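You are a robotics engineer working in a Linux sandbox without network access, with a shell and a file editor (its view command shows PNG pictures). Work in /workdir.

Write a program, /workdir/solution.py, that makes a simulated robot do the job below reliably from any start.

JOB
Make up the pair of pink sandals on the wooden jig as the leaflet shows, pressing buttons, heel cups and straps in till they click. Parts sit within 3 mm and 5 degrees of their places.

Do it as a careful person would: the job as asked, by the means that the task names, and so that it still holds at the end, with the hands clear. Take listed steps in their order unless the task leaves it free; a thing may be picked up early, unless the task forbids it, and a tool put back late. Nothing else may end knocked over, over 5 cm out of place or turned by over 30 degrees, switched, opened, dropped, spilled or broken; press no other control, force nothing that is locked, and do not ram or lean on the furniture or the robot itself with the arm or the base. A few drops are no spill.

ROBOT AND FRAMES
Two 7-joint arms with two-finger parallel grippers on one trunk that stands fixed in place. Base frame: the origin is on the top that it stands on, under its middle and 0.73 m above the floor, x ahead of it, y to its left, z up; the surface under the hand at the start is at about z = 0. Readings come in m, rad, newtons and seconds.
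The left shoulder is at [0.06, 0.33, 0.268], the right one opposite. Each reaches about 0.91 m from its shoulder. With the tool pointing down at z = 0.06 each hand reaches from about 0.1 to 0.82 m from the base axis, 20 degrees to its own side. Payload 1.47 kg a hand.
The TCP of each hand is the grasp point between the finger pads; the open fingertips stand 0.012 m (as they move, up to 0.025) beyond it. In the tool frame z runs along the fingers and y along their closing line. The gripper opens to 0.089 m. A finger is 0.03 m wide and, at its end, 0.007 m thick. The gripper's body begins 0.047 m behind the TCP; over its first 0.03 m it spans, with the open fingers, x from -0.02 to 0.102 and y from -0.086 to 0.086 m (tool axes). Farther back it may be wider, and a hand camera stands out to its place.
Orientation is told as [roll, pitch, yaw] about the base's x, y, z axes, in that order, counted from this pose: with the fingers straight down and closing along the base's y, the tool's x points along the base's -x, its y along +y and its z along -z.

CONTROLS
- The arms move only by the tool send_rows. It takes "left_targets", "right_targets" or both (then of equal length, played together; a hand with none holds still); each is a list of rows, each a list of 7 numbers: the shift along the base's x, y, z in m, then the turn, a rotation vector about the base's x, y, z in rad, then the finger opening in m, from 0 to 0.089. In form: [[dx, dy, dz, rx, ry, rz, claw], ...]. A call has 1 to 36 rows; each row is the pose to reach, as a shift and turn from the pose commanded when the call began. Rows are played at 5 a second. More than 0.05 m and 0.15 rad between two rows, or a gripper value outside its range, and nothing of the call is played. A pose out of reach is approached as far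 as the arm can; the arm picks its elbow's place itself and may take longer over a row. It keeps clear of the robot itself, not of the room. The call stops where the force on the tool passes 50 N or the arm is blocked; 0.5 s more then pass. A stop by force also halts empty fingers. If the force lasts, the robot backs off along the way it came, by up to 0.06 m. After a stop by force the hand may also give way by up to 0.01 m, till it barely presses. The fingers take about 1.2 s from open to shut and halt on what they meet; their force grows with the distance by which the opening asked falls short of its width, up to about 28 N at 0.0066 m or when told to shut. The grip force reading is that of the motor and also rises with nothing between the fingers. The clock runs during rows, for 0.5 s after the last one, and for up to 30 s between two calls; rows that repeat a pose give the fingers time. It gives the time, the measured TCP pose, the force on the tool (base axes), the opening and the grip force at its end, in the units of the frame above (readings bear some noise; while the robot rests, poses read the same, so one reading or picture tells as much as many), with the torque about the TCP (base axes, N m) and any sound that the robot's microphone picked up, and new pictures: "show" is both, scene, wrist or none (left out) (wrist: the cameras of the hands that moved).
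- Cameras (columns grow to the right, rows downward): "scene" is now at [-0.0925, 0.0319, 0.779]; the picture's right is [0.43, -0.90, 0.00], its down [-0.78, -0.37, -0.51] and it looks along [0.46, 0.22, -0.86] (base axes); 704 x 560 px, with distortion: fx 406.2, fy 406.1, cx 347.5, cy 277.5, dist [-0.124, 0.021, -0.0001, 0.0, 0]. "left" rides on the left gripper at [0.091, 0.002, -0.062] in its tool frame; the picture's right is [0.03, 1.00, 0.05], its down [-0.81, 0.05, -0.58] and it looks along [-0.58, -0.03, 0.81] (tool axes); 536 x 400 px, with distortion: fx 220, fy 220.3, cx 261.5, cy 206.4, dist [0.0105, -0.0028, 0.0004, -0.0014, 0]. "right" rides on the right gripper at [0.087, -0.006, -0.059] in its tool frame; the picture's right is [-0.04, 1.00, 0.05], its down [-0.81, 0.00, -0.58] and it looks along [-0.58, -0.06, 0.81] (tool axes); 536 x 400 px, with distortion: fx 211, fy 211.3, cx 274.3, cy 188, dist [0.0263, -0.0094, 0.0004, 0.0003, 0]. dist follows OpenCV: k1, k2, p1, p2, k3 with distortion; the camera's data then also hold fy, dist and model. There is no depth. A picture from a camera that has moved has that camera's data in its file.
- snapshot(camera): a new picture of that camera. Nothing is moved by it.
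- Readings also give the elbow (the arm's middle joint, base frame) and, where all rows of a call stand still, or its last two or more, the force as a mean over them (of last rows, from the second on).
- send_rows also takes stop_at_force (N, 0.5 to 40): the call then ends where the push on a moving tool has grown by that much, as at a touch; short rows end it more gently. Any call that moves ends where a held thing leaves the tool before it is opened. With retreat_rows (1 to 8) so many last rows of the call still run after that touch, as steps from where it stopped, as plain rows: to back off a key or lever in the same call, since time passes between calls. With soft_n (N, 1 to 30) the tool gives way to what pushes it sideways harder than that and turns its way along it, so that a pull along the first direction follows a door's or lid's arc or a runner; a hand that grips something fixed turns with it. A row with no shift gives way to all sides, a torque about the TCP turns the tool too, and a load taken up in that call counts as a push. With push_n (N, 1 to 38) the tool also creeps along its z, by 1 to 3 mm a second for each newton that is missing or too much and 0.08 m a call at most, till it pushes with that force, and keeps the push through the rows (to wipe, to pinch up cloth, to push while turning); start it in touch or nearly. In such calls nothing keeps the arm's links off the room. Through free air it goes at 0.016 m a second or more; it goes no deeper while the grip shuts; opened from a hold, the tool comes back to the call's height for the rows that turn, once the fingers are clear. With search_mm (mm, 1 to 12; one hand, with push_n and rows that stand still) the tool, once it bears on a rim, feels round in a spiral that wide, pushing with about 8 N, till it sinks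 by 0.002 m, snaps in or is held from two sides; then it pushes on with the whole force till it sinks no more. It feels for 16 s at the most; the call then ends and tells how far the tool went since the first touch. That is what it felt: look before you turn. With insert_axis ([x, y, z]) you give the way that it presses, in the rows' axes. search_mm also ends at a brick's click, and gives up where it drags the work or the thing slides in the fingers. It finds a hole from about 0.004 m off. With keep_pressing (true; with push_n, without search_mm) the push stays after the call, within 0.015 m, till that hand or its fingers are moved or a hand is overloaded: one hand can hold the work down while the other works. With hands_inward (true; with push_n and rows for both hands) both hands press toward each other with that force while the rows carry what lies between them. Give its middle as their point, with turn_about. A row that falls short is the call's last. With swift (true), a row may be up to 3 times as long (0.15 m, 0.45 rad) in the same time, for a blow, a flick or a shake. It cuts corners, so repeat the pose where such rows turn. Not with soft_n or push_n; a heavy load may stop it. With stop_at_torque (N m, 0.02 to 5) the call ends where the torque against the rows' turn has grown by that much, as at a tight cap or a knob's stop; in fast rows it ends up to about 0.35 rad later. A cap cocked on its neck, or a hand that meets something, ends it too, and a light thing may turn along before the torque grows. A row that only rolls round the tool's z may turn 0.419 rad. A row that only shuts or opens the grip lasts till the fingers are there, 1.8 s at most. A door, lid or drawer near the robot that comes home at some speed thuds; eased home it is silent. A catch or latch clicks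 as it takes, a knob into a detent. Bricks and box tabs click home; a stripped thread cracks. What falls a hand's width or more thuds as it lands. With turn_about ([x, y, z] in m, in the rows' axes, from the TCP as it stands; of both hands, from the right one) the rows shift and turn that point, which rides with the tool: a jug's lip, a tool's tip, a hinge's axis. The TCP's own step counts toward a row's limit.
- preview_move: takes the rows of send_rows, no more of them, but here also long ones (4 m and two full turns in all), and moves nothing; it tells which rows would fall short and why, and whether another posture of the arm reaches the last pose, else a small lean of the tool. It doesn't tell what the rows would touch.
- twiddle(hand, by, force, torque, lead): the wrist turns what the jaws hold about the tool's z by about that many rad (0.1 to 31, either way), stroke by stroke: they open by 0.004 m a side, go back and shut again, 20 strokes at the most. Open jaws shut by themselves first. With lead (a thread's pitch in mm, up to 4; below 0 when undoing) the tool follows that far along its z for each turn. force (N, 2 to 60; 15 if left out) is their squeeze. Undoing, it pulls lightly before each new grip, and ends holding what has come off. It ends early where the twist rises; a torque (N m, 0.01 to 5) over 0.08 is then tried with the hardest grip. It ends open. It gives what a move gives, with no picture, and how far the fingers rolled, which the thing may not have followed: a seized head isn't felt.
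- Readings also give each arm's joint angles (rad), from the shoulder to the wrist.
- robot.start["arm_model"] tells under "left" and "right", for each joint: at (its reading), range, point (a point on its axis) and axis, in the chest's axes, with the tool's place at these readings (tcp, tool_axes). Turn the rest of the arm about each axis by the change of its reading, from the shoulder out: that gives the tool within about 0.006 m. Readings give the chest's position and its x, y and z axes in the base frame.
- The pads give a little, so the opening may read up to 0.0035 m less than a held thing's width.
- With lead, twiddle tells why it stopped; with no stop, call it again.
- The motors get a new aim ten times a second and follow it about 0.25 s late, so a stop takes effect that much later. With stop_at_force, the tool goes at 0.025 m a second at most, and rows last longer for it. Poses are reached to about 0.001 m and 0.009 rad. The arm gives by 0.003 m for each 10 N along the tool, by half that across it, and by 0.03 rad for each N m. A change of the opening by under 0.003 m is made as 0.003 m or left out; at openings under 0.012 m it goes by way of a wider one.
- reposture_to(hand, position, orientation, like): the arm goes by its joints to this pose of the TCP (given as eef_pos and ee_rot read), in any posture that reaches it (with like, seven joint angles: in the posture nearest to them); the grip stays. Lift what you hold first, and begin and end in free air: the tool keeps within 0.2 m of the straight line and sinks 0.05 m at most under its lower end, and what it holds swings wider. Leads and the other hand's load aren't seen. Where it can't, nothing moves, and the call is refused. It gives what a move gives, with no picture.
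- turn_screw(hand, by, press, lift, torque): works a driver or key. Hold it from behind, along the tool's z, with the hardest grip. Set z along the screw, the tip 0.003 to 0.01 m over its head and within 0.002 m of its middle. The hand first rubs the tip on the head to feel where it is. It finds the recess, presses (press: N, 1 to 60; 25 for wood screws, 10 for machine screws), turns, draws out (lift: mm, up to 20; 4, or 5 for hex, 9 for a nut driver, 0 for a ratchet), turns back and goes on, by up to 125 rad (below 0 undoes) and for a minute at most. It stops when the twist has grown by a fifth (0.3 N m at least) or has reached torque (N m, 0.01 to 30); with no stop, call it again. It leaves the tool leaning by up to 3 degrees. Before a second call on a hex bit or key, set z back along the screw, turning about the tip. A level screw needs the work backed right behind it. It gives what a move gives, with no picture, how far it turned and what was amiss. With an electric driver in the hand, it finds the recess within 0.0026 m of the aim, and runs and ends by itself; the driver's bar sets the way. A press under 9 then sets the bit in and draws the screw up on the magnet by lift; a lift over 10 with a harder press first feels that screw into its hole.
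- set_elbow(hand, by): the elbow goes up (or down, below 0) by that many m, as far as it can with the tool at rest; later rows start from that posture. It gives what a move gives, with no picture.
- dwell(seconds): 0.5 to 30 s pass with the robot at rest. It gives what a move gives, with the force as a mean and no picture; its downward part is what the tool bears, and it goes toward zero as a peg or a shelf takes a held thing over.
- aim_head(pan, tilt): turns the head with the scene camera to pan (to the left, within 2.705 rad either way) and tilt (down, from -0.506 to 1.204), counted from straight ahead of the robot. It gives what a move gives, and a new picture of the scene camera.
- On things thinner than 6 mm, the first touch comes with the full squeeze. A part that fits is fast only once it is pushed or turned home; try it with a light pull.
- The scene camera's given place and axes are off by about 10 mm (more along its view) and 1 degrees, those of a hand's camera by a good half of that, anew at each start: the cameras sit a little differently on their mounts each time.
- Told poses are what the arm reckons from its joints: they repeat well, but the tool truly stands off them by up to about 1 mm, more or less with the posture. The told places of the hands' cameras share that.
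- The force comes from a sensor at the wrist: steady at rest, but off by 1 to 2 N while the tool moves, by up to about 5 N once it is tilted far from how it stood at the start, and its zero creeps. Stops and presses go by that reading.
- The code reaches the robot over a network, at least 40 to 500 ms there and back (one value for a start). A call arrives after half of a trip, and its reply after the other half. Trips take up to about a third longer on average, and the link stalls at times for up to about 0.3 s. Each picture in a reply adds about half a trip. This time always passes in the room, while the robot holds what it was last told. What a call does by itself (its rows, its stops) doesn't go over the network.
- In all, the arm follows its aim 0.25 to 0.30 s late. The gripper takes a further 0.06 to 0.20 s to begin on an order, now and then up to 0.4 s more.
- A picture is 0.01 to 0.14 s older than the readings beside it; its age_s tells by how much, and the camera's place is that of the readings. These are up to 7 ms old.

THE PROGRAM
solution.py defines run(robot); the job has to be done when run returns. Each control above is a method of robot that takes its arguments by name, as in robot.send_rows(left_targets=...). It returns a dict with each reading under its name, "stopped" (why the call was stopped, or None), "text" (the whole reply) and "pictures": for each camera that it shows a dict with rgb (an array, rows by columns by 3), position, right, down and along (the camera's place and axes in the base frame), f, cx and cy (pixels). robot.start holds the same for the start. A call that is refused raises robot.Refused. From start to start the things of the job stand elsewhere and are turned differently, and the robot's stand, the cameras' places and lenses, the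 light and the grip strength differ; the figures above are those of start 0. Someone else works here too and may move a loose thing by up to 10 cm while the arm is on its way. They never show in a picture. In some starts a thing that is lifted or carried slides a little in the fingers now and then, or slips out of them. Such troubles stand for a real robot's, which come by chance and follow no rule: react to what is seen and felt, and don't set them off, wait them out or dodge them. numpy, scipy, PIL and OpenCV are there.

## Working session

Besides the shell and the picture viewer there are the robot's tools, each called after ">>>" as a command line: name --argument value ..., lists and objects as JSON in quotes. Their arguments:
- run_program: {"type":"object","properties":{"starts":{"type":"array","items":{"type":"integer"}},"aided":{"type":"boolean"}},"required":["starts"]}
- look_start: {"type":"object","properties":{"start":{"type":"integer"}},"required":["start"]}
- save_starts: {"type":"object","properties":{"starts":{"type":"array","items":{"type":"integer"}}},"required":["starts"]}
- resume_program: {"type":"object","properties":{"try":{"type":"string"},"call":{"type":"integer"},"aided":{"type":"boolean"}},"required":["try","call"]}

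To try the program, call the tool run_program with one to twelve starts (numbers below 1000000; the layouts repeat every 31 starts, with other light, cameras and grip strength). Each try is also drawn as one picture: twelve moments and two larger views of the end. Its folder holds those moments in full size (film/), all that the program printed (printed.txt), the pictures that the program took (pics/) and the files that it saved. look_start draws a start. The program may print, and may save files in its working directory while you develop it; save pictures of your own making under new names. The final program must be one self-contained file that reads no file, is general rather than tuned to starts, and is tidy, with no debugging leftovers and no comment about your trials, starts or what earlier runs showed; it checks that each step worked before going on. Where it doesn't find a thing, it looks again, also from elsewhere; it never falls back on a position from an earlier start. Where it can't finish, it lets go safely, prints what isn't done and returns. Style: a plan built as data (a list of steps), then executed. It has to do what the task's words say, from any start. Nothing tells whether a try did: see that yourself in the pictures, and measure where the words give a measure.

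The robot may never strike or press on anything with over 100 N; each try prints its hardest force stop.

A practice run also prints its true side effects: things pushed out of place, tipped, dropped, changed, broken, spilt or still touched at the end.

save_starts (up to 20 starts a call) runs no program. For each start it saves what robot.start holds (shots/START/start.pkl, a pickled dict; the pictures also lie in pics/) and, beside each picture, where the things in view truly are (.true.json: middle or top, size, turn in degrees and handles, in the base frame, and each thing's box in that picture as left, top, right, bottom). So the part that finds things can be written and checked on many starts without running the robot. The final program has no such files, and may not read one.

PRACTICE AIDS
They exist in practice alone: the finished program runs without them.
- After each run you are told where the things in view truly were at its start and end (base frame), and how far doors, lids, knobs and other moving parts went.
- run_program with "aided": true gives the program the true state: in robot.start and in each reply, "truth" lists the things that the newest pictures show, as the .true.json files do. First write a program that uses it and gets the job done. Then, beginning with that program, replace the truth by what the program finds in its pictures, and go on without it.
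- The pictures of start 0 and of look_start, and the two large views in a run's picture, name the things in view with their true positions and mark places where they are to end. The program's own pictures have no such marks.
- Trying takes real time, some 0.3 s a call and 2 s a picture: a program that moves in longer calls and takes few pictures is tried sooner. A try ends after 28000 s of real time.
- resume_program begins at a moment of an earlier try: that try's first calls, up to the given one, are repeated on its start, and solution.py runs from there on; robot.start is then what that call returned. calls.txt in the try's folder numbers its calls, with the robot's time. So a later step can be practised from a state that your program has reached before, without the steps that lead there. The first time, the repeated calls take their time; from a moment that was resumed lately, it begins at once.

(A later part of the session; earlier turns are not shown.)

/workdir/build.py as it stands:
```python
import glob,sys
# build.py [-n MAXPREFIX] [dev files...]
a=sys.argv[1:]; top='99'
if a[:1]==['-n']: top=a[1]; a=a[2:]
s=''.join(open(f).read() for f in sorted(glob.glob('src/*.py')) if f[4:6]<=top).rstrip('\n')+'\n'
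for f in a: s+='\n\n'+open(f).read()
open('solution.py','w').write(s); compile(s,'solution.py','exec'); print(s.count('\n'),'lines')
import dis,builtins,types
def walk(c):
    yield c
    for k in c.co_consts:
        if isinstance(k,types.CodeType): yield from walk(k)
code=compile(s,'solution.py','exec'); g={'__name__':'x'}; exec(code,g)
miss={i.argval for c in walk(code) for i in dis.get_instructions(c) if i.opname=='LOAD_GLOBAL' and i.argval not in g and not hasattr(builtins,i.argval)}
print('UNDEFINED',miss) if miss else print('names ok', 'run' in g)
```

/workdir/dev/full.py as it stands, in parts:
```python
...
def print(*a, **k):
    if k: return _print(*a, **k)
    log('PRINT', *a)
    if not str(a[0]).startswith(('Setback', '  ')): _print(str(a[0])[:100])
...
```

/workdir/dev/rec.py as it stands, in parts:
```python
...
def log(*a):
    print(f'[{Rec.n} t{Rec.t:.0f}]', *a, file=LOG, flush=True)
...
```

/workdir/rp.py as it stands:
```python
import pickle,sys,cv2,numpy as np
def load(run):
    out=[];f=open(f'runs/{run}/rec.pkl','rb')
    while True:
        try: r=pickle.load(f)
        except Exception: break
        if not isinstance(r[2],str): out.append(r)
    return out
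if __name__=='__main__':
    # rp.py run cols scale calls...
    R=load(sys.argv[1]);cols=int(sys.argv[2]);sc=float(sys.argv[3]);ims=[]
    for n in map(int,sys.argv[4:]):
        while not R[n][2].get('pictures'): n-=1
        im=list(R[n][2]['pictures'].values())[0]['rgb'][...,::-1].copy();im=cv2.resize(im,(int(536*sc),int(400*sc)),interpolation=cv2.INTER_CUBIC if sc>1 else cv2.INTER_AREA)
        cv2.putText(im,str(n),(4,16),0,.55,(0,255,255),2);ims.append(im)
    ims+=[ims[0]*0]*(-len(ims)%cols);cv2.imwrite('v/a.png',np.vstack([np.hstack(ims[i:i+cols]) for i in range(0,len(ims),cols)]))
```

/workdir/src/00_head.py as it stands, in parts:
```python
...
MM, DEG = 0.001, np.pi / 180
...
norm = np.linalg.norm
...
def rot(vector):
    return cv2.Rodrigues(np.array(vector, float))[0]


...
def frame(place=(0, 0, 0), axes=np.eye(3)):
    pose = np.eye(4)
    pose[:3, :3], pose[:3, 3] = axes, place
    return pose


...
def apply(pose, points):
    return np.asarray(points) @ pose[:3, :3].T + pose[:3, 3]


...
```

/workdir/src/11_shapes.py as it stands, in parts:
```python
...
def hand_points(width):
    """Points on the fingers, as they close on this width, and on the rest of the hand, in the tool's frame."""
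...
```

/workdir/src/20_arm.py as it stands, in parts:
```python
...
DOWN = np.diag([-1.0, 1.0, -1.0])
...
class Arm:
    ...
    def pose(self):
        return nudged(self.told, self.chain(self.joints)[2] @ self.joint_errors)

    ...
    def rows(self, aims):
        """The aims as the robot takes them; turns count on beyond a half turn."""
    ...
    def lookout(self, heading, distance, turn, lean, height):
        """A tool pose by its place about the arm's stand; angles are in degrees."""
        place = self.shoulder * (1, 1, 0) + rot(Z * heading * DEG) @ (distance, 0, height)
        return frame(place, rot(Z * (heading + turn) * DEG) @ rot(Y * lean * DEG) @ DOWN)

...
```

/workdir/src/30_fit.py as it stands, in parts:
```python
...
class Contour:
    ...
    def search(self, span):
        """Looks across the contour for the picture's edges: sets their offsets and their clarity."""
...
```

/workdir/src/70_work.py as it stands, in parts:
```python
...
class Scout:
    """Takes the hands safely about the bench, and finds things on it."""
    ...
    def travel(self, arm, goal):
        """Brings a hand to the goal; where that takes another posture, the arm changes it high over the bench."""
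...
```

```bash
cd /workdir && cut -c1-150 runs/014_start34/log.txt | sed 's/  */ /g' | awk -F'[[ ]' '$2>636' | grep -v -E "\] (aim|press) " | head -190
```

```text
[640 t848] confirm heel cup 0.736 147 [ 2.64 -1.57 0.13 -0.52 1.2 25.89] vs truth [-0.32 0.22 0.65] 0
[640 t848] transfer heel cup left True 1.196 [0.35 0.2 0.02] [0.32 0.35 0.04] 0.045 0.075 0.156
[643 t854] confirm heel cup 0.777 197 [ 0.26 0.02 -0.19 -2.08 3.74 5.76] vs truth [-0.02 0.27 0.46] 0
[647 t858] down [-0.24 -0.42 -0.14 0.5 -0.92 2.83] [-0.2 0.1 -0.2]
[649 t861] grip 45.182 44.5 [-0.1 0.2 0.1]
[652 t863] held heel cup 0.591 181 [ -1.87 -0.02 1.44 -14.39 19.92 1.04]
[655 t866] held heel cup 0.601 192 [ 0.36 0.17 -0.91 6.49 31.35 2.93]
[655 t866] confirm footbed 0.907 330 [-0.16 0.33 -0.16 0.01 0.02 5.02] vs truth [-0.79 0.48 -0.47] 0
[657 t868] held heel cup 0.582 181 [ 0.16 -0.12 -0.17 1.61 7.5 1.91]
[659 t870] > stopped in row 3 (left hand): the force on the tool changed by as much as was asked; the commanded pose now lies on the row's line, as 
[659 t870] in [ 0.07 -0.36 6.93 1.25 -6.27 -3.7 ] [-0.8 -0.6 0.7]
[661 t871] held heel cup 0.568 188 [-0.06 0.02 -0. -1.58 7.65 0. ]
[666 t876] > stopped in row 3 (left hand): the force on the tool changed by as much as was asked; the commanded pose now lies on the row's line, as 
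[666 t876] in [ 0.01 0.54 6.84 0.19 -1. -2.7 ] [-0.4 -0.2 0.1]
[668 t877] held heel cup 0.555 184 [ 0.11 0.03 -0.08 1.19 1.45 -4.23]
[673 t882] > stopped in row 2 (left hand): the force on the tool changed by as much as was asked; the commanded pose now lies on the row's line, as 
[673 t882] in [ 1.59 -0.47 9.13 -3.71 3.18 9.78] [-0.1 -0.1 0.4]
[675 t883] held heel cup 0.557 180 [-0.04 0.03 0.02 0.21 -3.98 1.72]
[680 t888] in [-0.75 0.08 2.46 1.69 -0.35 -4.29] [-0.5 0. 2. ]
[684 t892] confirm heel cup 0.709 191 [ 1.83 -0.51 -0.98 -8.51 -21.54 6.89] vs truth [ 0.56 -0.15 0.25] 0
[684 t892] seated 2.509 [ 1.09 -0.34 1.48 -6.77 -21.9 2.63]
[684 t892] ===== press the heel cup of the right sandal
[695 t905] > heard: snap
[696 t906] > stopped in row 5 (left hand): the held thing left the tool; the commanded pose is now the measured one
[697 t908] ===== place the buckle strap of the left sandal
[697 t908] transfer buckle strap left False 4.584 [0.52 0.82 0.01] [0.36 0.22 0.01] 0.045 0.488 0.026
[700 t916] confirm buckle strap 0.628 198 [ 0.01 -0.2 0.01 1.03 0.31 -3.36] vs truth [-0.57 -0.31 -0.13] 90
[704 t920] down [ 0.12 0.32 0.16 -0.17 -3.92 1.51] [-0.1 -0.1 -0.1]
[706 t923] grip 45.482 45.6 [ 0. -0.1 0.1]
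[709 t925] held buckle strap 0.757 186 [ 0.56 0.09 0.47 -6.94 -7.49 -2.21]
[712 t933] held buckle strap 0.639 209 [ -8.7 0.11 0.29 3.65 -152.03 1.59]
[714 t937] > stopped in row 6 (left hand): the force on the tool changed by as much as was asked; the commanded pose now lies on the row's line, as 
[714 t937] set -2.0 [ 0.67 -0.03 -0.49 0.86 -0.25 0.64] [ 0.2 -0.2 0.3]
[718 t941] confirm buckle strap 0.719 195 [0.76 0.48 0.03 0.54 0.81 1.77] vs truth [ 0.12 -0.1 -0.34] 90
[718 t941] transfer buckle strap left False 3.36 [0.36 0.2 0.01] [0.35 0.2 0. ] 0.045 60.004 30.0
[721 t951] confirm buckle strap 0.683 196 [0.04 0.3 0.13 0.96 0.11 2.68] vs truth [ 0.2 0.18 -0.22] 90
[725 t956] down [-0.36 -0.12 -0.64 1.61 0.18 -2.26] [0.1 0.1 0.3]
[727 t958] grip 45.482 45.1 [ 0. -0.2 0.5]
[730 t961] held buckle strap 0.752 235 [ 0.45 -0.11 0.12 0.78 -3.33 2.22]
[733 t967] held buckle strap 0.342 227 [ -0.44 0.01 0.11 -2.45 -12.01 -0.14]
[733 t967] PRINT Setback: the buckle strap isn't to be seen in the fingers
[734 t967] held buckle strap 0.344 225 [-0.38 0.03 0.31 3.37 -0.83 -0.36]
[734 t967] PRINT the buckle strap isn't to be seen in the fingers
[749 t984] ===== place the buckle strap of the left sandal
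[749 t984] transfer buckle strap right False 4.316 [0.36 0.22 0.01] [0.35 0.22 0.01] 0.045 0.205 0.026
[754 t997] confirm buckle strap 0.715 195 [-0.3 0.36 0.08 3.46 -0.44 -7.6 ] vs truth [-0.98 -0.01 0.02] 90
[758 t1002] down [-0.28 0.13 -0.01 -1.84 -4.1 -0.54] [-0.5 -0.4 0.4]
[760 t1004] grip 45.482 45.6 [-0.4 -0.4 0.3]
[763 t1007] held buckle strap 0.688 185 [ 0.3 -0.57 -0.02 -0.4 -7.58 4.43]
[766 t1012] held buckle strap 0.655 193 [ -3.28 0.17 0.25 -4.25 -62.84 -2.61]
[768 t1015] > stopped in row 6 (right hand): the force on the tool changed by as much as was asked; the commanded pose now lies on the row's line, a
[768 t1015] set -1.999 [ 0.04 0.23 0.33 1.54 -1.05 4.8 ] [-0.3 0. 0.5]
[772 t1019] confirm buckle strap 0.652 203 [ 0.27 -0.01 0.06 -1.15 -0.97 -4.84] vs truth [-0.47 0.38 -0.29] 90
[772 t1019] transfer buckle strap left False 3.292 [0.35 0.2 0.01] [0.35 0.2 0. ] 0.045 59.915 30.0
[777 t1032] confirm buckle strap 0.702 198 [ 0.18 -0.16 0.11 0.55 -1.11 0.63] vs truth [-0.28 0.22 -0.18] 90
[781 t1037] down [-0.07 0.08 0.29 -2.94 4.93 -2.26] [-0.1 -0.1 -0.1]
[783 t1039] grip 45.482 45.6 [-0.2 -0.2 0.3]
[786 t1042] held buckle strap 0.741 228 [ 0.99 0.02 -0.03 -4.21 -10.02 -3.17]
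[789 t1049] held buckle strap 0.351 230 [-0.45 0.02 0.15 0.09 -2.47 6.2 ]
[791 t1053] > stopped in row 6 (left hand): the force on the tool changed by as much as was asked; the commanded pose now lies on the row's line, as
[791 t1053] set -2.0 [ 0.11 -0.43 -0.86 0.81 -0.99 -0.5 ] [-0.1 -0.4 0.2]
[795 t1056] confirm buckle strap 0.74 223 [ 0.35 0.38 -0.01 2.7 0.92 8.38] vs truth [-0.3 -0.23 0.16] 0
[795 t1056] transfer buckle strap left True 1.076 [0.35 0.2 0.02] [0.37 0.47 0.04] 0.045 0.163 0.26
[798 t1063] confirm buckle strap 0.759 170 [ -0. 0.23 0.01 -0.85 4.13 -11.63] vs truth [-0.23 0.01 0.18] 0
[802 t1068] down [ 0.39 -0.1 0.33 -2.51 1.68 -0.89] [-0.2 0. 0. ]
[804 t1070] grip 45.482 45.1 [-0.1 0.1 0.2]
[807 t1072] held buckle strap 0.708 217 [-0.03 0.36 0.41 -3.84 -0.66 1.81]
[810 t1076] held buckle strap 0.602 223 [ -0.8 -0.2 0.16 6.44 -16.05 -1.72]
[810 t1076] confirm footbed 0.896 235 [-0.6 -0. 0.08 0.01 0. 1.73] vs truth [ 0.35 -0.15 -0.18] 0
[812 t1078] held buckle strap 0.62 223 [-0.07 0.18 -0.11 -2.09 -5.14 1.75]
[814 t1080] in [-0.03 0.08 1.11 -0.04 -3.24 0.12] [-0.3 -0.2 0.2]
[818 t1084] confirm buckle strap 0.666 180 [ 0.01 -0.22 0.05 10. 7.92 -5.86] vs truth [-0.68 -0.69 -0.19] 0
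[818 t1084] seated 1.464 [ 0.07 -0.14 1.16 9.95 4.68 -5.75]
[818 t1084] ===== press the buckle strap of the left sandal
[828 t1096] > heard: snap
[829 t1098] ===== place the buckle strap of the right sandal
[829 t1098] transfer buckle strap left False 3.313 [0.18 0.14 0.01] [0.35 0.2 0. ] 0.045 60.284 30.0
[832 t1107] confirm buckle strap 0.755 198 [-0.06 -0.1 0.09 -0.51 -0.05 4.14] vs truth [-0.51 -0.34 0.43] 90
[836 t1112] down [ 0.53 0.12 0.11 2.49 -1.78 -4.82] [ 0.4 -0.1 0.1]
[838 t1114] grip 45.482 45.1 [ 0.2 -0.3 0.2]
[841 t1117] held buckle strap 0.773 237 [ 0.37 0.09 0.19 2.81 -5.49 -4.25]
[844 t1122] held buckle strap 0.361 222 [ -0.64 -0.01 0.35 -9.1 -12.91 6.45]
[846 t1125] > stopped in row 7 (left hand): the force on the tool changed by as much as was asked; the commanded pose now lies on the row's line, as
[846 t1125] set -2.0 [-0.08 0.1 -0.77 5.1 0.01 -2.72] [ 0. -0.3 0.6]
[850 t1129] confirm buckle strap 0.719 221 [-0.1 0.08 -0.02 3.18 1.34 2.93] vs truth [-0.74 -0.54 0.15] 0
[850 t1129] transfer buckle strap left True 1.076 [0.35 0.2 0.02] [0.38 0.35 0.04] 0.045 0.198 0.156
[853 t1136] confirm buckle strap 0.725 170 [ 0.25 0.57 -0.04 -1.14 3.1 -8.57] vs truth [-0.43 0.05 0.11] 0
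[857 t1140] down [-0.2 -0.12 -0.23 3.96 -0.37 1.51] [0.3 0. 0.4]
[859 t1143] grip 45.482 45.6 [ 0. -0.1 0.4]
[862 t1145] held buckle strap 0.709 226 [ 0.06 -0.08 0.45 -2.33 0.46 0.2 ]
[865 t1148] held buckle strap 0.595 222 [-0.29 -0.09 0.1 3.83 -9.08 1.85]
[865 t1148] confirm footbed 0.894 241 [-0.24 -0.98 0.13 0.02 -0.01 0.1 ] vs truth [-0.03 -0.5 -0.34] 0
[867 t1150] held buckle strap 0.622 228 [ -0.85 0.07 0.05 -1.83 -13.89 -4.17]
[869 t1152] > stopped in row 3 (left hand): the force on the tool changed by as much as was asked; the commanded pose now lies on the row's line, as
[869 t1152] in [-0.07 0. 5.07 1.48 6.04 1.81] [-0.2 -0.1 0.1]
[871 t1154] held buckle strap 0.629 224 [ 0.15 0.04 -0.06 -0.46 0.65 0.05]
[873 t1156] > stopped in row 3 (left hand): the force on the tool changed by as much as was asked; the commanded pose now lies on the row's line, as
[873 t1156] in [-0.04 -0.22 4.74 0.1 5.27 -7.26] [-0.2 0.3 0.4]
[875 t1157] held buckle strap 0.625 220 [ 0.37 -0. -0.1 0.31 3.57 2.06]
[877 t1160] > stopped in row 3 (left hand): the force on the tool changed by as much as was asked; the commanded pose now lies on the row's line, as
[877 t1160] in [ 0.33 0.3 4.84 0.72 1.73 -0.3 ] [-0.2 -0.1 0.2]
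[879 t1161] held buckle strap 0.637 221 [-0.11 -0.03 0.07 0.68 0.61 -0.58]
[884 t1166] in [-0.89 -0.1 1.67 1.43 1.18 0.29] [ 0. -0.1 0. ]
[888 t1170] confirm buckle strap 0.682 177 [-0.15 -0.08 -0.28 1.75 16.17 -2.27] vs truth [-0.48 0.56 -0.09] 0
[888 t1170] seated 1.974 [-1.07 -0.15 1.4 3.18 17.35 -1.99]
[888 t1170] ===== press the buckle strap of the right sandal
[897 t1180] > heard: snap
[898 t1182] ===== place the flower strap of the left sandal
[898 t1182] transfer flower strap left False 4.956 [0.56 0.72 0.01] [0.36 0.21 0.01] 0.061 1.865 0.026
[901 t1188] confirm flower strap 0.668 173 [ 0.02 -0.1 -0.06 -0.75 1.33 -14.53] vs truth [ 0.2 -0.16 0.19] 88
[905 t1193] down [-0.21 0.06 -0.72 -6.67 3.06 5.71] [-0.1 -0.3 0.2]
[907 t1196] grip 61.176 61.1 [ 0. -0.3 0.8]
[910 t1198] held flower strap 0.508 176 [ 0.17 0.08 0.95 -4.26 -5.48 9.58]
[911 t1198] > left hand would fall short: row 4, 5, 6, 7, 8, 9, 10, 11, 12, 13, 14, 15, 16 (row 4: the arm is stretched; short by 0.053 m and 0.0 ra
[912 t1198] > left hand would fall short: row 4, 5, 6, 7, 8, 9, 10, 11, 12, 13, 14, 15, 16 (row 4: the arm is stretched; short by 0.007 m and 0.0 ra
[912 t1198] PRINT Setback: the left arm finds no way up
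[913 t1198] held flower strap 0.539 177 [-0.13 0.08 0.36 -2.27 8.22 0.77]
[914 t1198] > left hand would fall short: row 4, 5, 6, 7, 8, 9, 10, 11, 12, 13, 14, 15, 16, 17 (row 4: the arm is stretched; short by 0.007 m and 0.
[915 t1198] > left hand would fall short: row 4, 5, 6, 7, 8, 9, 10, 11, 12, 13, 14, 15, 16 (row 4: the arm is stretched; short by 0.007 m and 0.0 ra
[915 t1198] PRINT the left arm finds no way up
[919 t1203] > left hand would fall short: row 4, 5, 6, 7, 8, 9, 10, 11, 12, 13, 14, 15, 16 (row 4: the arm is stretched; short by 0.056 m and 0.0 ra
[920 t1203] > left hand would fall short: row 3, 4, 5, 6, 7, 8, 9, 10, 11, 12, 13, 14, 15 (row 3: the arm is stretched; short by 0.01 m and 0.0 rad;
[921 t1203] > left hand would fall short: row 4, 5, 6, 7, 8, 9, 10, 11, 12, 13, 14, 15, 16 (row 4: the arm is stretched; short by 0.056 m and 0.0 ra
[922 t1203] > left hand would fall short: row 3, 4, 5, 6, 7, 8, 9, 10, 11, 12, 13, 14, 15 (row 3: the arm is stretched; short by 0.01 m and 0.0 rad;
[923 t1203] > left hand would fall short: row 3, 4, 5, 6, 7, 8, 9, 10, 11, 12, 13, 14, 15, 16 (row 3: the arm is stretched; short by 0.01 m and 0.0 
[924 t1203] > left hand would fall short: row 3, 4, 5, 6, 7, 8, 9, 10, 11, 12, 13, 14, 15 (row 3: the arm is stretched; short by 0.01 m and 0.0 rad;
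[925 t1203] > left hand would fall short: row 4, 5, 6, 7, 8, 9, 10, 11, 12, 13, 14, 15, 16 (row 4: the arm is stretched; short by 0.056 m and 0.0 ra
[926 t1203] > left hand would fall short: row 3, 4, 5, 6, 7, 8, 9, 10, 11, 12, 13, 14, 15 (row 3: the arm is stretched; short by 0.01 m and 0.0 rad;
[927 t1203] > left hand would fall short: row 4, 5, 6, 7, 8, 9, 10, 11, 12, 13, 14, 15, 16 (row 4: the arm is stretched; short by 0.056 m and 0.0 ra
[928 t1203] > left hand would fall short: row 3, 4, 5, 6, 7, 8, 9, 10, 11, 12, 13, 14, 15 (row 3: the arm is stretched; short by 0.01 m and 0.0 rad;
[929 t1203] > left hand would fall short: row 3, 4, 5, 6, 7, 8, 9, 10, 11, 12, 13, 14, 15, 16 (row 3: the arm is stretched; short by 0.01 m and 0.0 
[930 t1203] > left hand would fall short: row 3, 4, 5, 6, 7, 8, 9, 10, 11, 12, 13, 14, 15 (row 3: the arm is stretched; short by 0.01 m and 0.0 rad;
[931 t1203] > left hand would fall short: row 3, 4, 5, 6, 7, 8, 9, 10, 11, 12, 13, 14, 15, 16 (row 3: the arm is stretched; short by 0.01 m and 0.0 
[932 t1203] > left hand would fall short: row 3, 4, 5, 6, 7, 8, 9, 10, 11, 12, 13, 14, 15 (row 3: the arm is stretched; short by 0.01 m and 0.0 rad;
[933 t1203] > left hand would fall short: row 3, 4, 5, 6, 7, 8, 9, 10, 11, 12, 13, 14, 15, 16 (row 3: the arm is stretched; short by 0.01 m and 0.0 
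[934 t1203] > left hand would fall short: row 3, 4, 5, 6, 7, 8, 9, 10, 11, 12, 13, 14, 15 (row 3: the arm is stretched; short by 0.01 m and 0.0 rad;
[935 t1203] > left hand would fall short: row 3, 4, 5, 6, 7, 8, 9, 10, 11, 12, 13, 14, 15, 16 (row 3: the arm is stretched; short by 0.01 m and 0.0 
[936 t1203] > left hand would fall short: row 3, 4, 5, 6, 7, 8, 9, 10, 11, 12, 13, 14, 15 (row 3: the arm is stretched; short by 0.01 m and 0.0 rad;
[937 t1203] > left hand would fall short: row 3, 4, 5, 6, 7, 8, 9, 10, 11, 12, 13, 14, 15, 16 (row 3: the arm is stretched; short by 0.01 m and 0.0 
[938 t1203] > left hand would fall short: row 3, 4, 5, 6, 7, 8, 9, 10, 11, 12, 13, 14, 15 (row 3: the arm is stretched; short by 0.01 m and 0.0 rad;
[939 t1203] > left hand would fall short: row 4, 5, 6, 7, 8, 9, 10, 11, 12, 13, 14, 15, 16, 17 (row 4: the arm is stretched; short by 0.056 m and 0.
[940 t1203] > left hand would fall short: row 3, 4, 5, 6, 7, 8, 9, 10, 11, 12, 13, 14, 15 (row 3: the arm is stretched; short by 0.01 m and 0.0 rad;
[941 t1203] > left hand would fall short: row 4, 5, 6, 7, 8, 9, 10, 11, 12, 13, 14, 15, 16, 17 (row 4: the arm is stretched; short by 0.056 m and 0.
[942 t1203] > left hand would fall short: row 3, 4, 5, 6, 7, 8, 9, 10, 11, 12, 13, 14, 15 (row 3: the arm is stretched; short by 0.01 m and 0.0 rad;
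[943 t1203] > left hand would fall short: row 4, 5, 6, 7, 8, 9, 10, 11, 12, 13, 14, 15, 16, 17 (row 4: the arm is stretched; short by 0.056 m and 0.
[944 t1203] > left hand would fall short: row 3, 4, 5, 6, 7, 8, 9, 10, 11, 12, 13, 14, 15 (row 3: the arm is stretched; short by 0.01 m and 0.0 rad;
[945 t1203] > left hand would fall short: row 4, 5, 6, 7, 8, 9, 10, 11, 12, 13, 14, 15, 16, 17 (row 4: the arm is stretched; short by 0.056 m and 0.
[946 t1203] > left hand would fall short: row 3, 4, 5, 6, 7, 8, 9, 10, 11, 12, 13, 14, 15 (row 3: the arm is stretched; short by 0.01 m and 0.0 rad;
[947 t1203] > left hand would fall short: row 3, 4, 5, 6, 7, 8, 9, 10, 11, 12, 13, 14, 15, 16 (row 3: the arm is stretched; short by 0.01 m and 0.0 
[948 t1203] > left hand would fall short: row 3, 4, 5, 6, 7, 8, 9, 10, 11, 12, 13, 14, 15 (row 3: the arm is stretched; short by 0.01 m and 0.0 rad;
[949 t1203] > left hand would fall short: row 3, 4, 5, 6, 7, 8, 9, 10, 11, 12, 13, 14, 15 (row 3: the arm is stretched; short by 0.01 m and 0.0 rad;
[950 t1203] > left hand would fall short: row 3, 4, 5, 6, 7, 8, 9, 10, 11, 12, 13, 14, 15 (row 3: the arm is stretched; short by 0.01 m and 0.0 rad;
[951 t1203] > left hand would fall short: row 3, 4, 5, 6, 7, 8, 9, 10, 11, 12, 13, 14, 15, 16 (row 3: the arm is stretched; short by 0.01 m and 0.0 
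[952 t1203] > left hand would fall short: row 3, 4, 5, 6, 7, 8, 9, 10, 11, 12, 13, 14, 15 (row 3: the arm is stretched; short by 0.01 m and 0.0 rad;
[953 t1203] > left hand would fall short: row 3, 4, 5, 6, 7, 8, 9, 10, 11, 12, 13, 14, 15, 16 (row 3: the arm is stretched; short by 0.01 m and 0.0 
[954 t1203] > left hand would fall short: row 3, 4, 5, 6, 7, 8, 9, 10, 11, 12, 13, 14, 15 (row 3: the arm is stretched; short by 0.01 m and 0.0 rad;
[955 t1203] > left hand would fall short: row 3, 4, 5, 6, 7, 8, 9, 10, 11, 12, 13, 14, 15 (row 3: the arm is stretched; short by 0.01 m and 0.0 rad;
[956 t1203] > left hand would fall short: row 3, 4, 5, 6, 7, 8, 9, 10, 11, 12, 13, 14, 15 (row 3: the arm is stretched; short by 0.01 m and 0.0 rad;
[957 t1203] > left hand would fall short: row 4, 5, 6, 7, 8, 9, 10, 11, 12, 13, 14, 15, 16 (row 4: the arm is stretched; short by 0.056 m and 0.0 ra
[958 t1203] > left hand would fall short: row 3, 4, 5, 6, 7, 8, 9, 10, 11, 12, 13, 14, 15 (row 3: the arm is stretched; short by 0.01 m and 0.0 rad;
[959 t1203] > left hand would fall short: row 3, 4, 5, 6, 7, 8, 9, 10, 11, 12, 13, 14, 15, 16 (row 3: the arm is stretched; short by 0.01 m and 0.0 
[960 t1203] > left hand would fall short: row 3, 4, 5, 6, 7, 8, 9, 10, 11, 12, 13, 14, 15 (row 3: the arm is stretched; short by 0.01 m and 0.0 rad;
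[961 t1203] > left hand would fall short: row 4, 5, 6, 7, 8, 9, 10, 11, 12, 13, 14, 15, 16, 17 (row 4: the arm is stretched; short by 0.056 m and 0.
[962 t1203] > left hand would fall short: row 3, 4, 5, 6, 7, 8, 9, 10, 11, 12, 13, 14, 15 (row 3: the arm is stretched; short by 0.01 m and 0.0 rad;
[963 t1203] > left hand would fall short: row 3, 4, 5, 6, 7, 8, 9, 10, 11, 12, 13, 14, 15, 16 (row 3: the arm is stretched; short by 0.01 m and 0.0 
[964 t1203] > left hand would fall short: row 3, 4, 5, 6, 7, 8, 9, 10, 11, 12, 13, 14, 15 (row 3: the arm is stretched; short by 0.01 m and 0.0 rad;
[965 t1203] > left hand would fall short: row 4, 5, 6, 7, 8, 9, 10, 11, 12, 13, 14, 15, 16, 17 (row 4: the arm is stretched; short by 0.056 m and 0.
[966 t1203] > left hand would fall short: row 3, 4, 5, 6, 7, 8, 9, 10, 11, 12, 13, 14, 15 (row 3: the arm is stretched; short by 0.01 m and 0.0 rad;
[967 t1203] > left hand would fall short: row 4, 5, 6, 7, 8, 9, 10, 11, 12, 13, 14, 15, 16, 17 (row 4: the arm is stretched; short by 0.056 m and 0.
[968 t1203] > left hand would fall short: row 3, 4, 5, 6, 7, 8, 9, 10, 11, 12, 13, 14, 15 (row 3: the arm is stretched; short by 0.01 m and 0.0 rad;
[969 t1203] > left hand would fall short: row 4, 5, 6, 7, 8, 9, 10, 11, 12, 13, 14, 15, 16, 17 (row 4: the arm is stretched; short by 0.056 m and 0.
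[970 t1203] > left hand would fall short: row 3, 4, 5, 6, 7, 8, 9, 10, 11, 12, 13, 14, 15 (row 3: the arm is stretched; short by 0.01 m and 0.0 rad;
[971 t1203] > left hand would fall short: row 3, 4, 5, 6, 7, 8, 9, 10, 11, 12, 13, 14, 15, 16 (row 3: the arm is stretched; short by 0.01 m and 0.0 
[972 t1203] > left hand would fall short: row 3, 4, 5, 6, 7, 8, 9, 10, 11, 12, 13, 14, 15 (row 3: the arm is stretched; short by 0.01 m and 0.0 rad;
[973 t1203] > left hand would fall short: row 4, 5, 6, 7, 8, 9, 10, 11, 12, 13, 14, 15, 16, 17 (row 4: the arm is stretched; short by 0.056 m and 0.
[974 t1203] > left hand would fall short: row 3, 4, 5, 6, 7, 8, 9, 10, 11, 12, 13, 14, 15 (row 3: the arm is stretched; short by 0.01 m and 0.0 rad;
[975 t1203] > left hand would fall short: row 4, 5, 6, 7, 8, 9, 10, 11, 12, 13, 14, 15, 16 (row 4: the arm is stretched; short by 0.056 m and 0.0 ra
[976 t1203] > left hand would fall short: row 3, 4, 5, 6, 7, 8, 9, 10, 11, 12, 13, 14, 15 (row 3: the arm is stretched; short by 0.01 m and 0.0 rad;
[977 t1203] > left hand would fall short: row 3, 4, 5, 6, 7, 8, 9, 10, 11, 12, 13, 14, 15, 16 (row 3: the arm is stretched; short by 0.01 m and 0.0 
[978 t1203] > left hand would fall short: row 3, 4, 5, 6, 7, 8, 9, 10, 11, 12, 13, 14, 15 (row 3: the arm is stretched; short by 0.01 m and 0.0 rad;
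[978 t1203] ===== place the flower strap of the left sandal
[978 t1203] transfer flower strap left False 4.658 [0.64 0.05 0.01] [0.32 0.6 0.01] 0.061 16.672 15.0
[979 t1203] > left hand would fall short: row 3, 4, 5, 6, 7, 8, 9, 10, 11, 12, 13, 14, 15 (row 3: the arm is stretched; short by 0.01 m and 0.0 rad;
[980 t1203] > left hand would fall short: row 3, 4, 5, 6, 7, 8, 9, 10, 11, 12, 13, 14, 15 (row 3: the arm is stretched; short by 0.01 m and 0.0 rad;
[980 t1203] PRINT Setback: the left arm finds no way up
[980 t1203] ===== place the flower strap of the left sandal
[980 t1203] transfer flower strap right False 4.744 [0.64 0.05 0.01] [0.36 0.21 0.01] 0.061 1.707 0.026
[981 t1203] > left hand would fall short: row 3, 4, 5, 6, 7, 8, 9, 10, 11, 12, 13, 14, 15 (row 3: the arm is stretched; short by 0.01 m and 0.0 rad;
[982 t1203] > left hand would fall short: row 3, 4, 5, 6, 7, 8, 9, 10, 11, 12, 13, 14, 15 (row 3: the arm is stretched; short by 0.01 m and 0.0 rad;
[982 t1203] PRINT Setback: the left arm finds no way up
```

```bash
cd /workdir
cat > lg.py <<'E'
import sys,re
# lg.py run [from to] [-a]: compact log; default only problems
a=[x for x in sys.argv[1:] if x!='-a'];full='-a' in sys.argv or len(a)>1;lo,hi=(int(a[1]),int(a[2])) if len(a)>2 else (0,1e9)
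seen={};step='';n=0
for l in open(f'runs/{a[0]}/log.txt'):
    m=re.match(r'\[(\d+) t\d+\] (.*)',l)
    if not m: print(l.rstrip()[:160]);continue
    k,s=int(m[1]),re.sub(' +',' ',m[2]).replace('[ ','[').replace(' ]',']').replace('np.float64','')
    s=re.sub(r'stopped in row \d+ \(\w+ hand\): ','',s);s=re.sub(r'; the commanded pose.*','',s);s=re.sub(r'row (\d+)(, \d+)*, (\d+) \(row \d+:',r'\1-\3 (',s)
    if not lo<=k<=hi or 'as much as was asked' in s: continue
    if not full:
        if s.startswith('====='): step=s[6:].replace('the ','').replace(' sandal','');continue
        if not s.startswith(('PRINT','real','stock','!','REF')): continue
        s=s.replace('PRINT ','').replace('Setback: ','')+(' <'+step+'>' if step else '');step=''
    key=re.sub(r'[-\d. ]+','',s)
    if s.startswith('>') or not full:
        seen[key]=seen.get(key,0)+1
        if seen[key]>3: continue
    print(k,s[:170]);n+=1
    if n>70: print('...');break
E
cat > dev/near.py <<'E'
import re
def note(*a,**k): pass
def run(robot):
    s=Scout(robot);L,R=s.arms
    for mover,other,sg in ((R,L,1),(L,R,-1)):
      for heading,dist in ((40,.33),(75,.42),(100,.45)):
        s.travel(other,other.lookout(heading*sg,dist,180,0,.32))
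        for yaw in (0,90,180,270):
            row=[]
            for b in (-75,-50,-25,0):
                d=rot(Z*b*sg*DEG)@X
                P=[frame(other.shoulder*(1,1,0)+d*r+Z*z,rot(Z*yaw*DEG)@DOWN) for r,z in [(.3,.3)]+[(r,.02) for r in np.arange(.3,.07,-.01)]]
                if b==-75:
                    try: s.travel(mover,P[0]@frame((0,0,-.02)))
                    except Exception as e: log(e)
                t=robot.preview_move(**mover.rows(P))['text'];m=re.search(r'\(row (\d+): ([^;]*)',t)
                if not m: row.append('ok');continue
                k=int(m[1])-1;B=apply(P[k],hand_points(.03)[1])
                row.append('%.2f/%.3f %s'%(norm((P[k][:3,3]-other.shoulder)[:2]),norm(B[:,:2]-other.shoulder[:2],axis=1).min(),m[2][-12:]))
            log(mover.name,heading,yaw,row)
      s.travel(mover,mover.lookout(-40*sg,.4,180,0,.32))
E
export OMP_NUM_THREADS=1; python build.py dev/rec.py dev/near.py; python rp.py 014_start34 3 0.8 160 188 733 657 591 867
```

```text
1769 lines
names ok True
```

View /workdir/v/a.png

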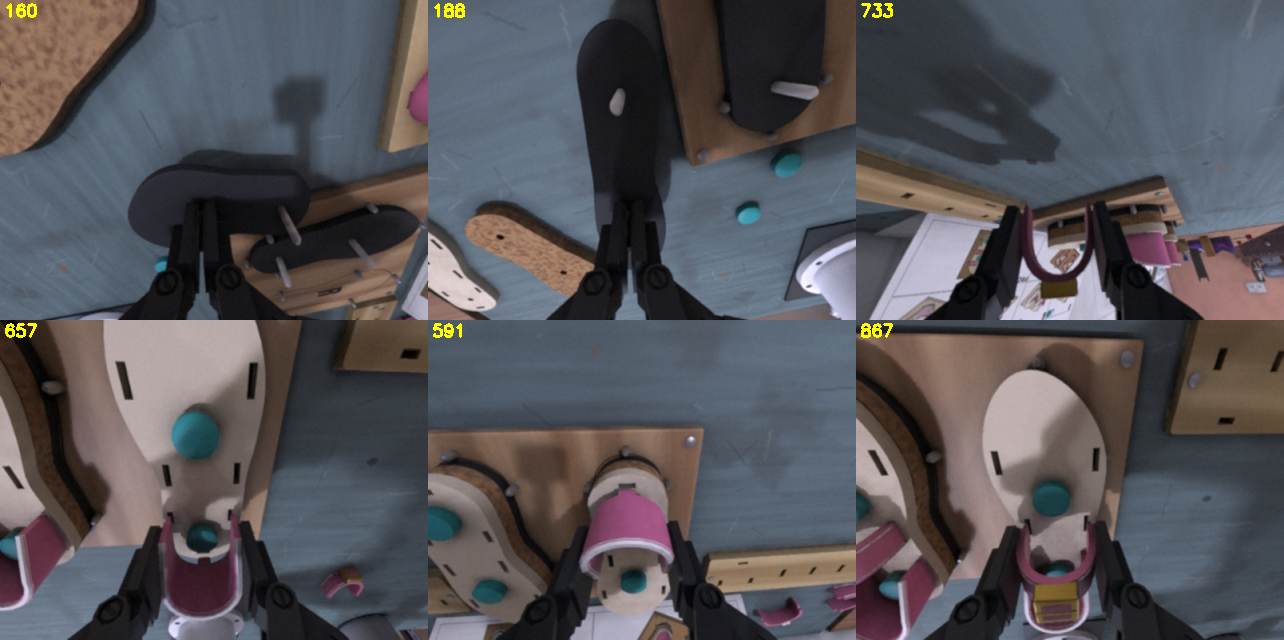

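>>> run_program --starts '[34]' --aided true

```text
start 34: the program crashed; ended at 108 s after 112 calls; force stops 1, the hardest at 67 N; side effects: none; picture: runs/015_start34/film.png
truly, at the start (base frame, m): left black outsole middle [0.32, 0.23, 0.015], turned -157.0 degrees; left cork midsole middle [0.179, 0.684, 0.004], turned -156.0 degrees; left cream footbed middle [0.196, 0.807, 0.002], turned -4.0 degrees; right black outsole middle [0.278, 0.57, 0.015], turned 168.0 degrees; right cork midsole middle [0.323, 0.131, 0.004], turned 4.0 degrees; right cream footbed middle [0.267, -0.007, 0.002], turned 12.0 degrees; teal cushion button middle [0.242, 0.437, 0.002], turned 74.0 degrees; teal cushion button middle [0.125, 0.199, 0.002], turned 171.0 degrees; pink heel cup middle [0.444, 0.609, 0.022], turned 4.0 degrees; pink buckle strap middle [0.517, 0.821, 0.007], turned 21.0 degrees; pink flower strap middle [0.558, 0.72, 0.007], turned -144.0 degrees; teal cushion button middle [0.242, 0.34, 0.002], turned -41.0 degrees; teal cushion button middle [0.189, 0.468, 0.002], turned 167.0 degrees; pink heel cup middle [0.576, 0.139, 0.018], turned -16.0 degrees; pink buckle strap middle [0.185, 0.138, 0.007], turned -90.0 degrees; pink flower strap middle [0.64, 0.049, 0.007], turned 138.0 degrees
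truly, at the end (base frame, m): left black outsole middle [0.32, 0.23, 0.015], turned -157.0 degrees; left cork midsole middle [0.179, 0.684, 0.004], turned -156.0 degrees; left cream footbed middle [0.196, 0.807, 0.002], turned -4.0 degrees; right black outsole middle [0.278, 0.57, 0.015], turned 168.0 degrees; right cork midsole middle [0.323, 0.131, 0.004], turned 4.0 degrees; right cream footbed middle [0.267, -0.007, 0.002], turned 12.0 degrees; teal cushion button middle [0.242, 0.437, 0.002], turned 74.0 degrees; teal cushion button middle [0.125, 0.199, 0.002], turned 171.0 degrees; pink heel cup middle [0.444, 0.609, 0.022], turned 4.0 degrees; pink buckle strap middle [0.517, 0.821, 0.007], turned 21.0 degrees; pink flower strap middle [0.558, 0.72, 0.007], turned -144.0 degrees; teal cushion button middle [0.242, 0.34, 0.002], turned -41.0 degrees; teal cushion button middle [0.189, 0.468, 0.002], turned 167.0 degrees; pink heel cup middle [0.576, 0.139, 0.018], turned -16.0 degrees; pink buckle strap middle [0.185, 0.138, 0.007], turned -90.0 degrees; pink flower strap middle [0.64, 0.049, 0.007], turned 138.0 degrees
Traceback (most recent call last):
  File "solution.py", line 1755, in run
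    s.travel(other,other.lookout(heading*sg,dist,180,0,.32))
    ~~~~~~~~^^^^^^^^^^^^^^^^^^^^^^^^^^^^^^^^^^^^^^^^^^^^^^^^
  File "solution.py", line 1384, in travel
    if not self.follow(arm, goal, joints):
           ~~~~~~~~~~~^^^^^^^^^^^^^^^^^^^
  File "solution.py", line 1376, in follow
    raise Setback(arm.stopped)
<run_path>.Setback: stopped in row 10 (right hand): the force on the tool passed its limit at 67 N (the readings are from after the stop); the commanded pose is now the measured one
```

```bash
cd /workdir && grep -v " > " runs/015_start34/log.txt | cut -c1-200; python - <<'E'
from rp import load
R=load('015_start34');r=R[-1][2];print(r['right_eef_pos'],r['right_ee_rot'],r['right_ft_force'],r['left_eef_pos']);print([x[2]['right_eef_pos'] for x in R if 't' in x[2]][-2])
E
```

```text
[0 t0] right 40 0 ['0.15/0.082 he other arm', '0.17/0.111 he other arm', '0.16/0.057 he other arm', '0.30/0.180 is stretched']
[0 t0] right 40 90 ['0.16/0.120 he other arm', '0.17/0.116 he other arm', '0.16/0.093 he other arm', '0.30/0.236 is stretched']
[0 t0] right 40 180 ['0.16/0.092 he other arm', '0.17/0.111 he other arm', '0.16/0.116 he other arm', '0.30/0.258 is stretched']
[0 t0] right 40 270 ['0.16/0.042 he other arm', '0.17/0.094 he other arm', '0.16/0.093 he other arm', '0.30/0.236 is stretched']
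[0 t0] right 75 0 ["0.15/0.082 robot's body", '0.15/0.091 he other arm', '0.17/0.065 he other arm', '0.30/0.180 is stretched']
[0 t0] right 75 90 ['0.11/0.070 he other arm', '0.16/0.107 he other arm', '0.17/0.103 he other arm', '0.30/0.236 is stretched']
[0 t0] right 75 180 ["0.15/0.082 robot's body", '0.16/0.101 he other arm', '0.17/0.126 he other arm', '0.30/0.258 is stretched']
[0 t0] right 75 270 ["0.16/0.042 robot's body", '0.15/0.081 he other arm', '0.17/0.103 he other arm', '0.30/0.236 is stretched']
[0 t0] right 100 0 ["0.15/0.082 robot's body", '0.13/0.072 he other arm', '0.17/0.065 he other arm', '0.30/0.180 is stretched']
[0 t0] right 100 90 ['0.11/0.070 he other arm', '0.14/0.087 he other arm', '0.17/0.103 he other arm', '0.30/0.236 is stretched']
[0 t0] right 100 180 ["0.15/0.082 robot's body", '0.14/0.082 he other arm', '0.17/0.126 he other arm', '0.30/0.258 is stretched']
[0 t0] right 100 270 ["0.16/0.042 robot's body", '0.14/0.074 he other arm', '0.17/0.103 he other arm', '0.30/0.236 is stretched']
[0 t0] left 40 0 ['0.17/0.102 he other arm', '0.15/0.091 he other arm', "0.16/0.057 robot's body", '0.30/0.180 is stretched']
[0 t0] left 40 90 ['0.17/0.051 he other arm', '0.15/0.081 he other arm', "0.14/0.073 robot's body", '0.30/0.236 is stretched']
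[0 t0] left 40 180 ['0.17/0.102 he other arm', '0.15/0.091 he other arm', '0.12/0.079 he other arm', '0.30/0.258 is stretched']
[0 t0] left 40 270 ['0.17/0.130 he other arm', '0.15/0.097 he other arm', "0.15/0.083 robot's body", '0.30/0.236 is stretched']Traceback (most recent call last):
  File "<stdin>", line 2, in <module>
  File "/workdir/rp.py", line 3, in load
    out=[];f=open(f'runs/{run}/rec.pkl','rb')
             ~~~~^^^^^^^^^^^^^^^^^^^^^^^^^^^^
FileNotFoundError: [Errno 2] No such file or directory: 'runs/015_start34/rec.pkl'
```

View /workdir/runs/015_start34/film.png

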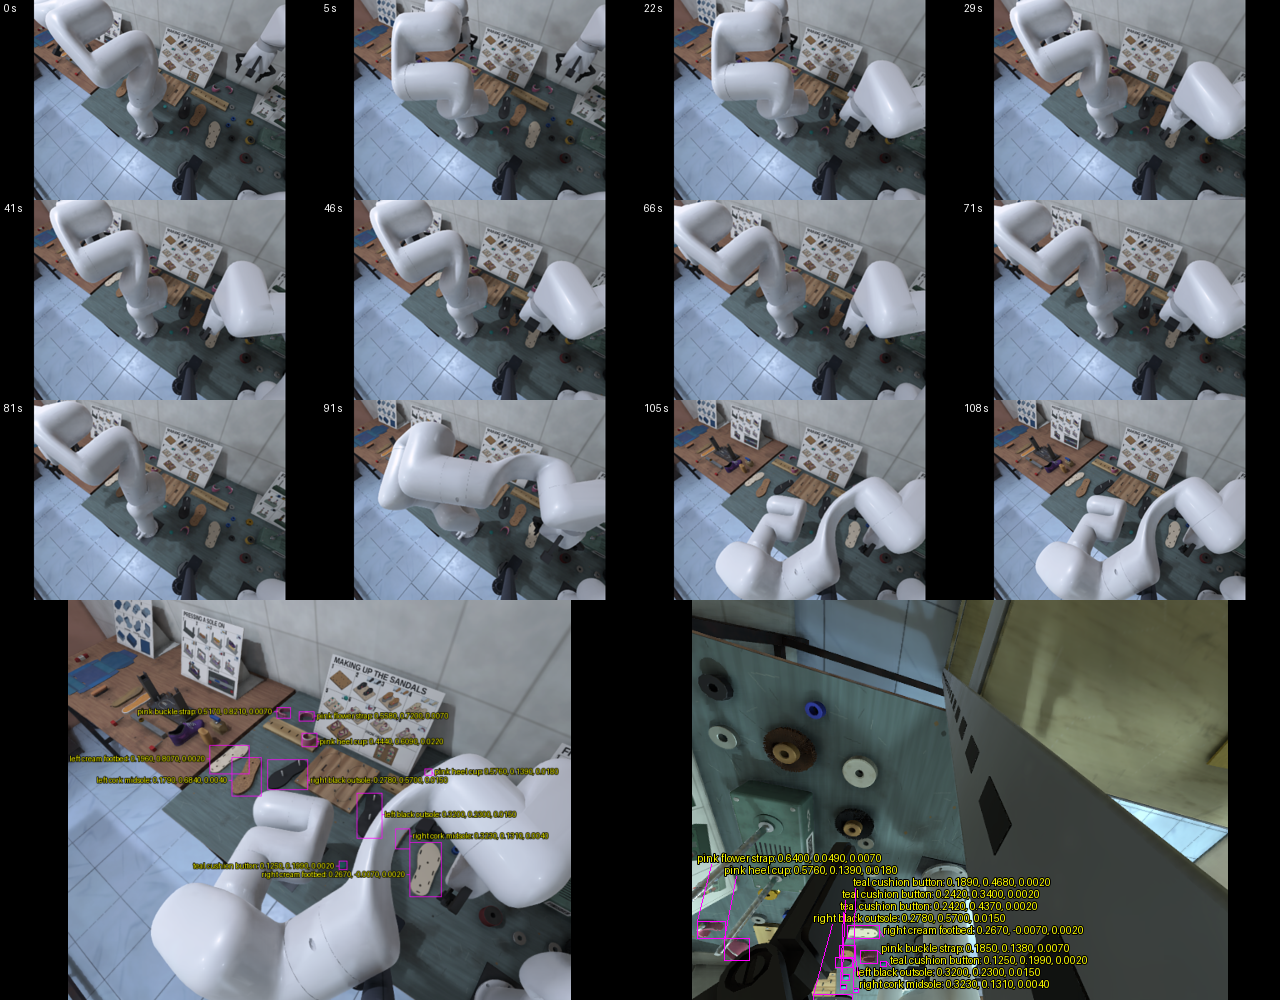

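```bash
cd /workdir && cat > solution.py <<'E'
import cv2, numpy as np, pickle
def run(robot):
    P=[robot.aim_head(pan=p,tilt=t)['pictures']['scene'] for p,t in ((-2.2,.6),(-1.2,.6),(1.3,.6),(2.3,.6))]
    pickle.dump([dict(p) for p in P],open('pan.pkl','wb'))
    cv2.imwrite('pan.png',np.hstack([cv2.resize(p['rgb'][...,::-1],None,fx=.55,fy=.55,interpolation=cv2.INTER_AREA) for p in P[::-1]]))
E
python - <<'E'
import json,glob,numpy as np
for s in range(31):
    for f in glob.glob(f'shots/{s}/pics/*.true.json')+glob.glob(f'shots/{s}/*.true.json'):
        T=json.load(open(f));T=T if isinstance(T,list) else T.get('things',T)
        L=[t for t in T if 'sandal leaflet' in t['name']]
        if L: print(s,np.round(L[0]['centre'][:2],2),{k:v for k,v in L[0].items() if 'turn' in k or 'yaw' in k},end='; ');break
E
```

```text
21 [0.62 0.06] {'yaw': -90.0}; 29 [0.6  0.04] {'yaw': -95.0}; 30 [0.68 0.2 ] {'yaw': -104.0}; 
```

>>> run_program --starts '[34,56]' --aided true

```text
start 34: the program ran to its end; ended at 10 s after 4 calls; force stops 0; side effects: none; picture: runs/016_start34/film.png
truly, at the start (base frame, m): left black outsole middle [0.32, 0.23, 0.015], turned -157.0 degrees; left cork midsole middle [0.179, 0.684, 0.004], turned -156.0 degrees; left cream footbed middle [0.196, 0.807, 0.002], turned -4.0 degrees; right black outsole middle [0.278, 0.57, 0.015], turned 168.0 degrees; right cork midsole middle [0.323, 0.131, 0.004], turned 4.0 degrees; right cream footbed middle [0.267, -0.007, 0.002], turned 12.0 degrees; teal cushion button middle [0.242, 0.437, 0.002], turned 74.0 degrees; teal cushion button middle [0.125, 0.199, 0.002], turned 171.0 degrees; pink heel cup middle [0.444, 0.609, 0.022], turned 4.0 degrees; pink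 buckle strap middle [0.517, 0.821, 0.007], turned 21.0 degrees; pink flower strap middle [0.558, 0.72, 0.007], turned -144.0 degrees; teal cushion button middle [0.242, 0.34, 0.002], turned -41.0 degrees; teal cushion button middle [0.189, 0.468, 0.002], turned 167.0 degrees; pink heel cup middle [0.576, 0.139, 0.018], turned -16.0 degrees; pink buckle strap middle [0.185, 0.138, 0.007], turned -90.0 degrees; pink flower strap middle [0.64, 0.049, 0.007], turned 138.0 degrees
truly, at the end (base frame, m): left black outsole middle [0.32, 0.23, 0.015], turned -157.0 degrees; left cork midsole middle [0.179, 0.684, 0.004], turned -156.0 degrees; left cream footbed middle [0.196, 0.807, 0.002], turned -4.0 degrees; right black outsole middle [0.278, 0.57, 0.015], turned 168.0 degrees; right cork midsole middle [0.323, 0.131, 0.004], turned 4.0 degrees; right cream footbed middle [0.267, -0.007, 0.002], turned 12.0 degrees; teal cushion button middle [0.242, 0.437, 0.002], turned 74.0 degrees; pink heel cup middle [0.444, 0.609, 0.022], turned 4.0 degrees; pink buckle strap middle [0.517, 0.821, 0.007], turned 21.0 degrees; pink flower strap middle [0.558, 0.72, 0.007], turned -144.0 degrees; teal cushion button middle [0.242, 0.34, 0.002], turned -41.0 degrees; teal cushion button middle [0.189, 0.468, 0.002], turned 167.0 degrees; pink heel cup middle [0.576, 0.139, 0.018], turned -16.0 degrees; pink flower strap middle [0.64, 0.049, 0.007], turned 138.0 degrees; steel flange middle [0.513, -0.024, 0.002], turned -62.0 degrees; blue spacer middle [0.436, -0.067, 0.004], turned -76.0 degrees

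start 56: the program ran to its end; ended at 11 s after 4 calls; force stops 0; side effects: none; picture: runs/016_start56/film.png
truly, at the start (base frame, m): left black outsole middle [0.336, 0.181, 0.008], turned 26.0 degrees; left cork midsole middle [0.357, 0.296, -0.003], turned -8.0 degrees; left cream footbed middle [0.2, -0.383, -0.005], turned 165.0 degrees; right black outsole middle [0.303, -0.196, 0.008], turned -15.0 degrees; right cork midsole middle [0.234, -0.282, -0.003], turned -15.0 degrees; right cream footbed middle [0.295, 0.407, -0.005], turned 173.0 degrees; teal cushion button middle [0.223, 0.03, -0.005], turned -40.0 degrees; teal cushion button middle [0.183, -0.063, -0.005], turned 30.0 degrees; pink heel cup middle [0.101, 0.173, 0.01], turned 8.0 degrees; pink buckle strap middle [0.612, 0.221, 0.0], turned 156.0 degrees; pink flower strap middle [0.588, 0.341, 0.0], turned 180.0 degrees; teal cushion button middle [0.167, 0.083, -0.005], turned -38.0 degrees; teal cushion button middle [0.258, -0.034, -0.005], turned -95.0 degrees; pink heel cup middle [0.581, -0.308, 0.01], turned -42.0 degrees; pink buckle strap middle [0.43, -0.292, 0.02], turned -8.0 degrees; pink flower strap middle [0.567, -0.462, 0.0], turned -47.0 degrees
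truly, at the end (base frame, m): left black outsole middle [0.336, 0.181, 0.008], turned 26.0 degrees; left cork midsole middle [0.357, 0.296, -0.003], turned -8.0 degrees; right black outsole middle [0.303, -0.196, 0.008], turned -15.0 degrees; right cork midsole middle [0.234, -0.282, -0.003], turned -15.0 degrees; right cream footbed middle [0.295, 0.407, -0.005], turned 173.0 degrees; teal cushion button middle [0.223, 0.03, -0.005], turned -40.0 degrees; teal cushion button middle [0.183, -0.063, -0.005], turned 30.0 degrees; pink buckle strap middle [0.612, 0.221, 0.0], turned 156.0 degrees; pink flower strap middle [0.588, 0.341, 0.0], turned 180.0 degrees; teal cushion button middle [0.258, -0.034, -0.005], turned -95.0 degrees; pink heel cup middle [0.581, -0.308, 0.01], turned -42.0 degrees; pink buckle strap middle [0.43, -0.292, 0.02], turned -8.0 degrees; pink flower strap middle [0.567, -0.462, 0.0], turned -47.0 degrees; blue spacer middle [0.344, -0.475, -0.002], turned -109.0 degrees; steel flange middle [0.423, -0.545, -0.004], turned -66.0 degrees; sandal leaflet middle [0.616, -0.041, 0.115], turned -98.0 degrees
```

```bash
cd /workdir && python - <<'E'
import cv2,numpy as np
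cv2.imwrite('v/a.png',np.vstack([cv2.imread(f'runs/016_start{s}/pan.png') for s in (34,56)]))
E
```

```text
(no output)
```

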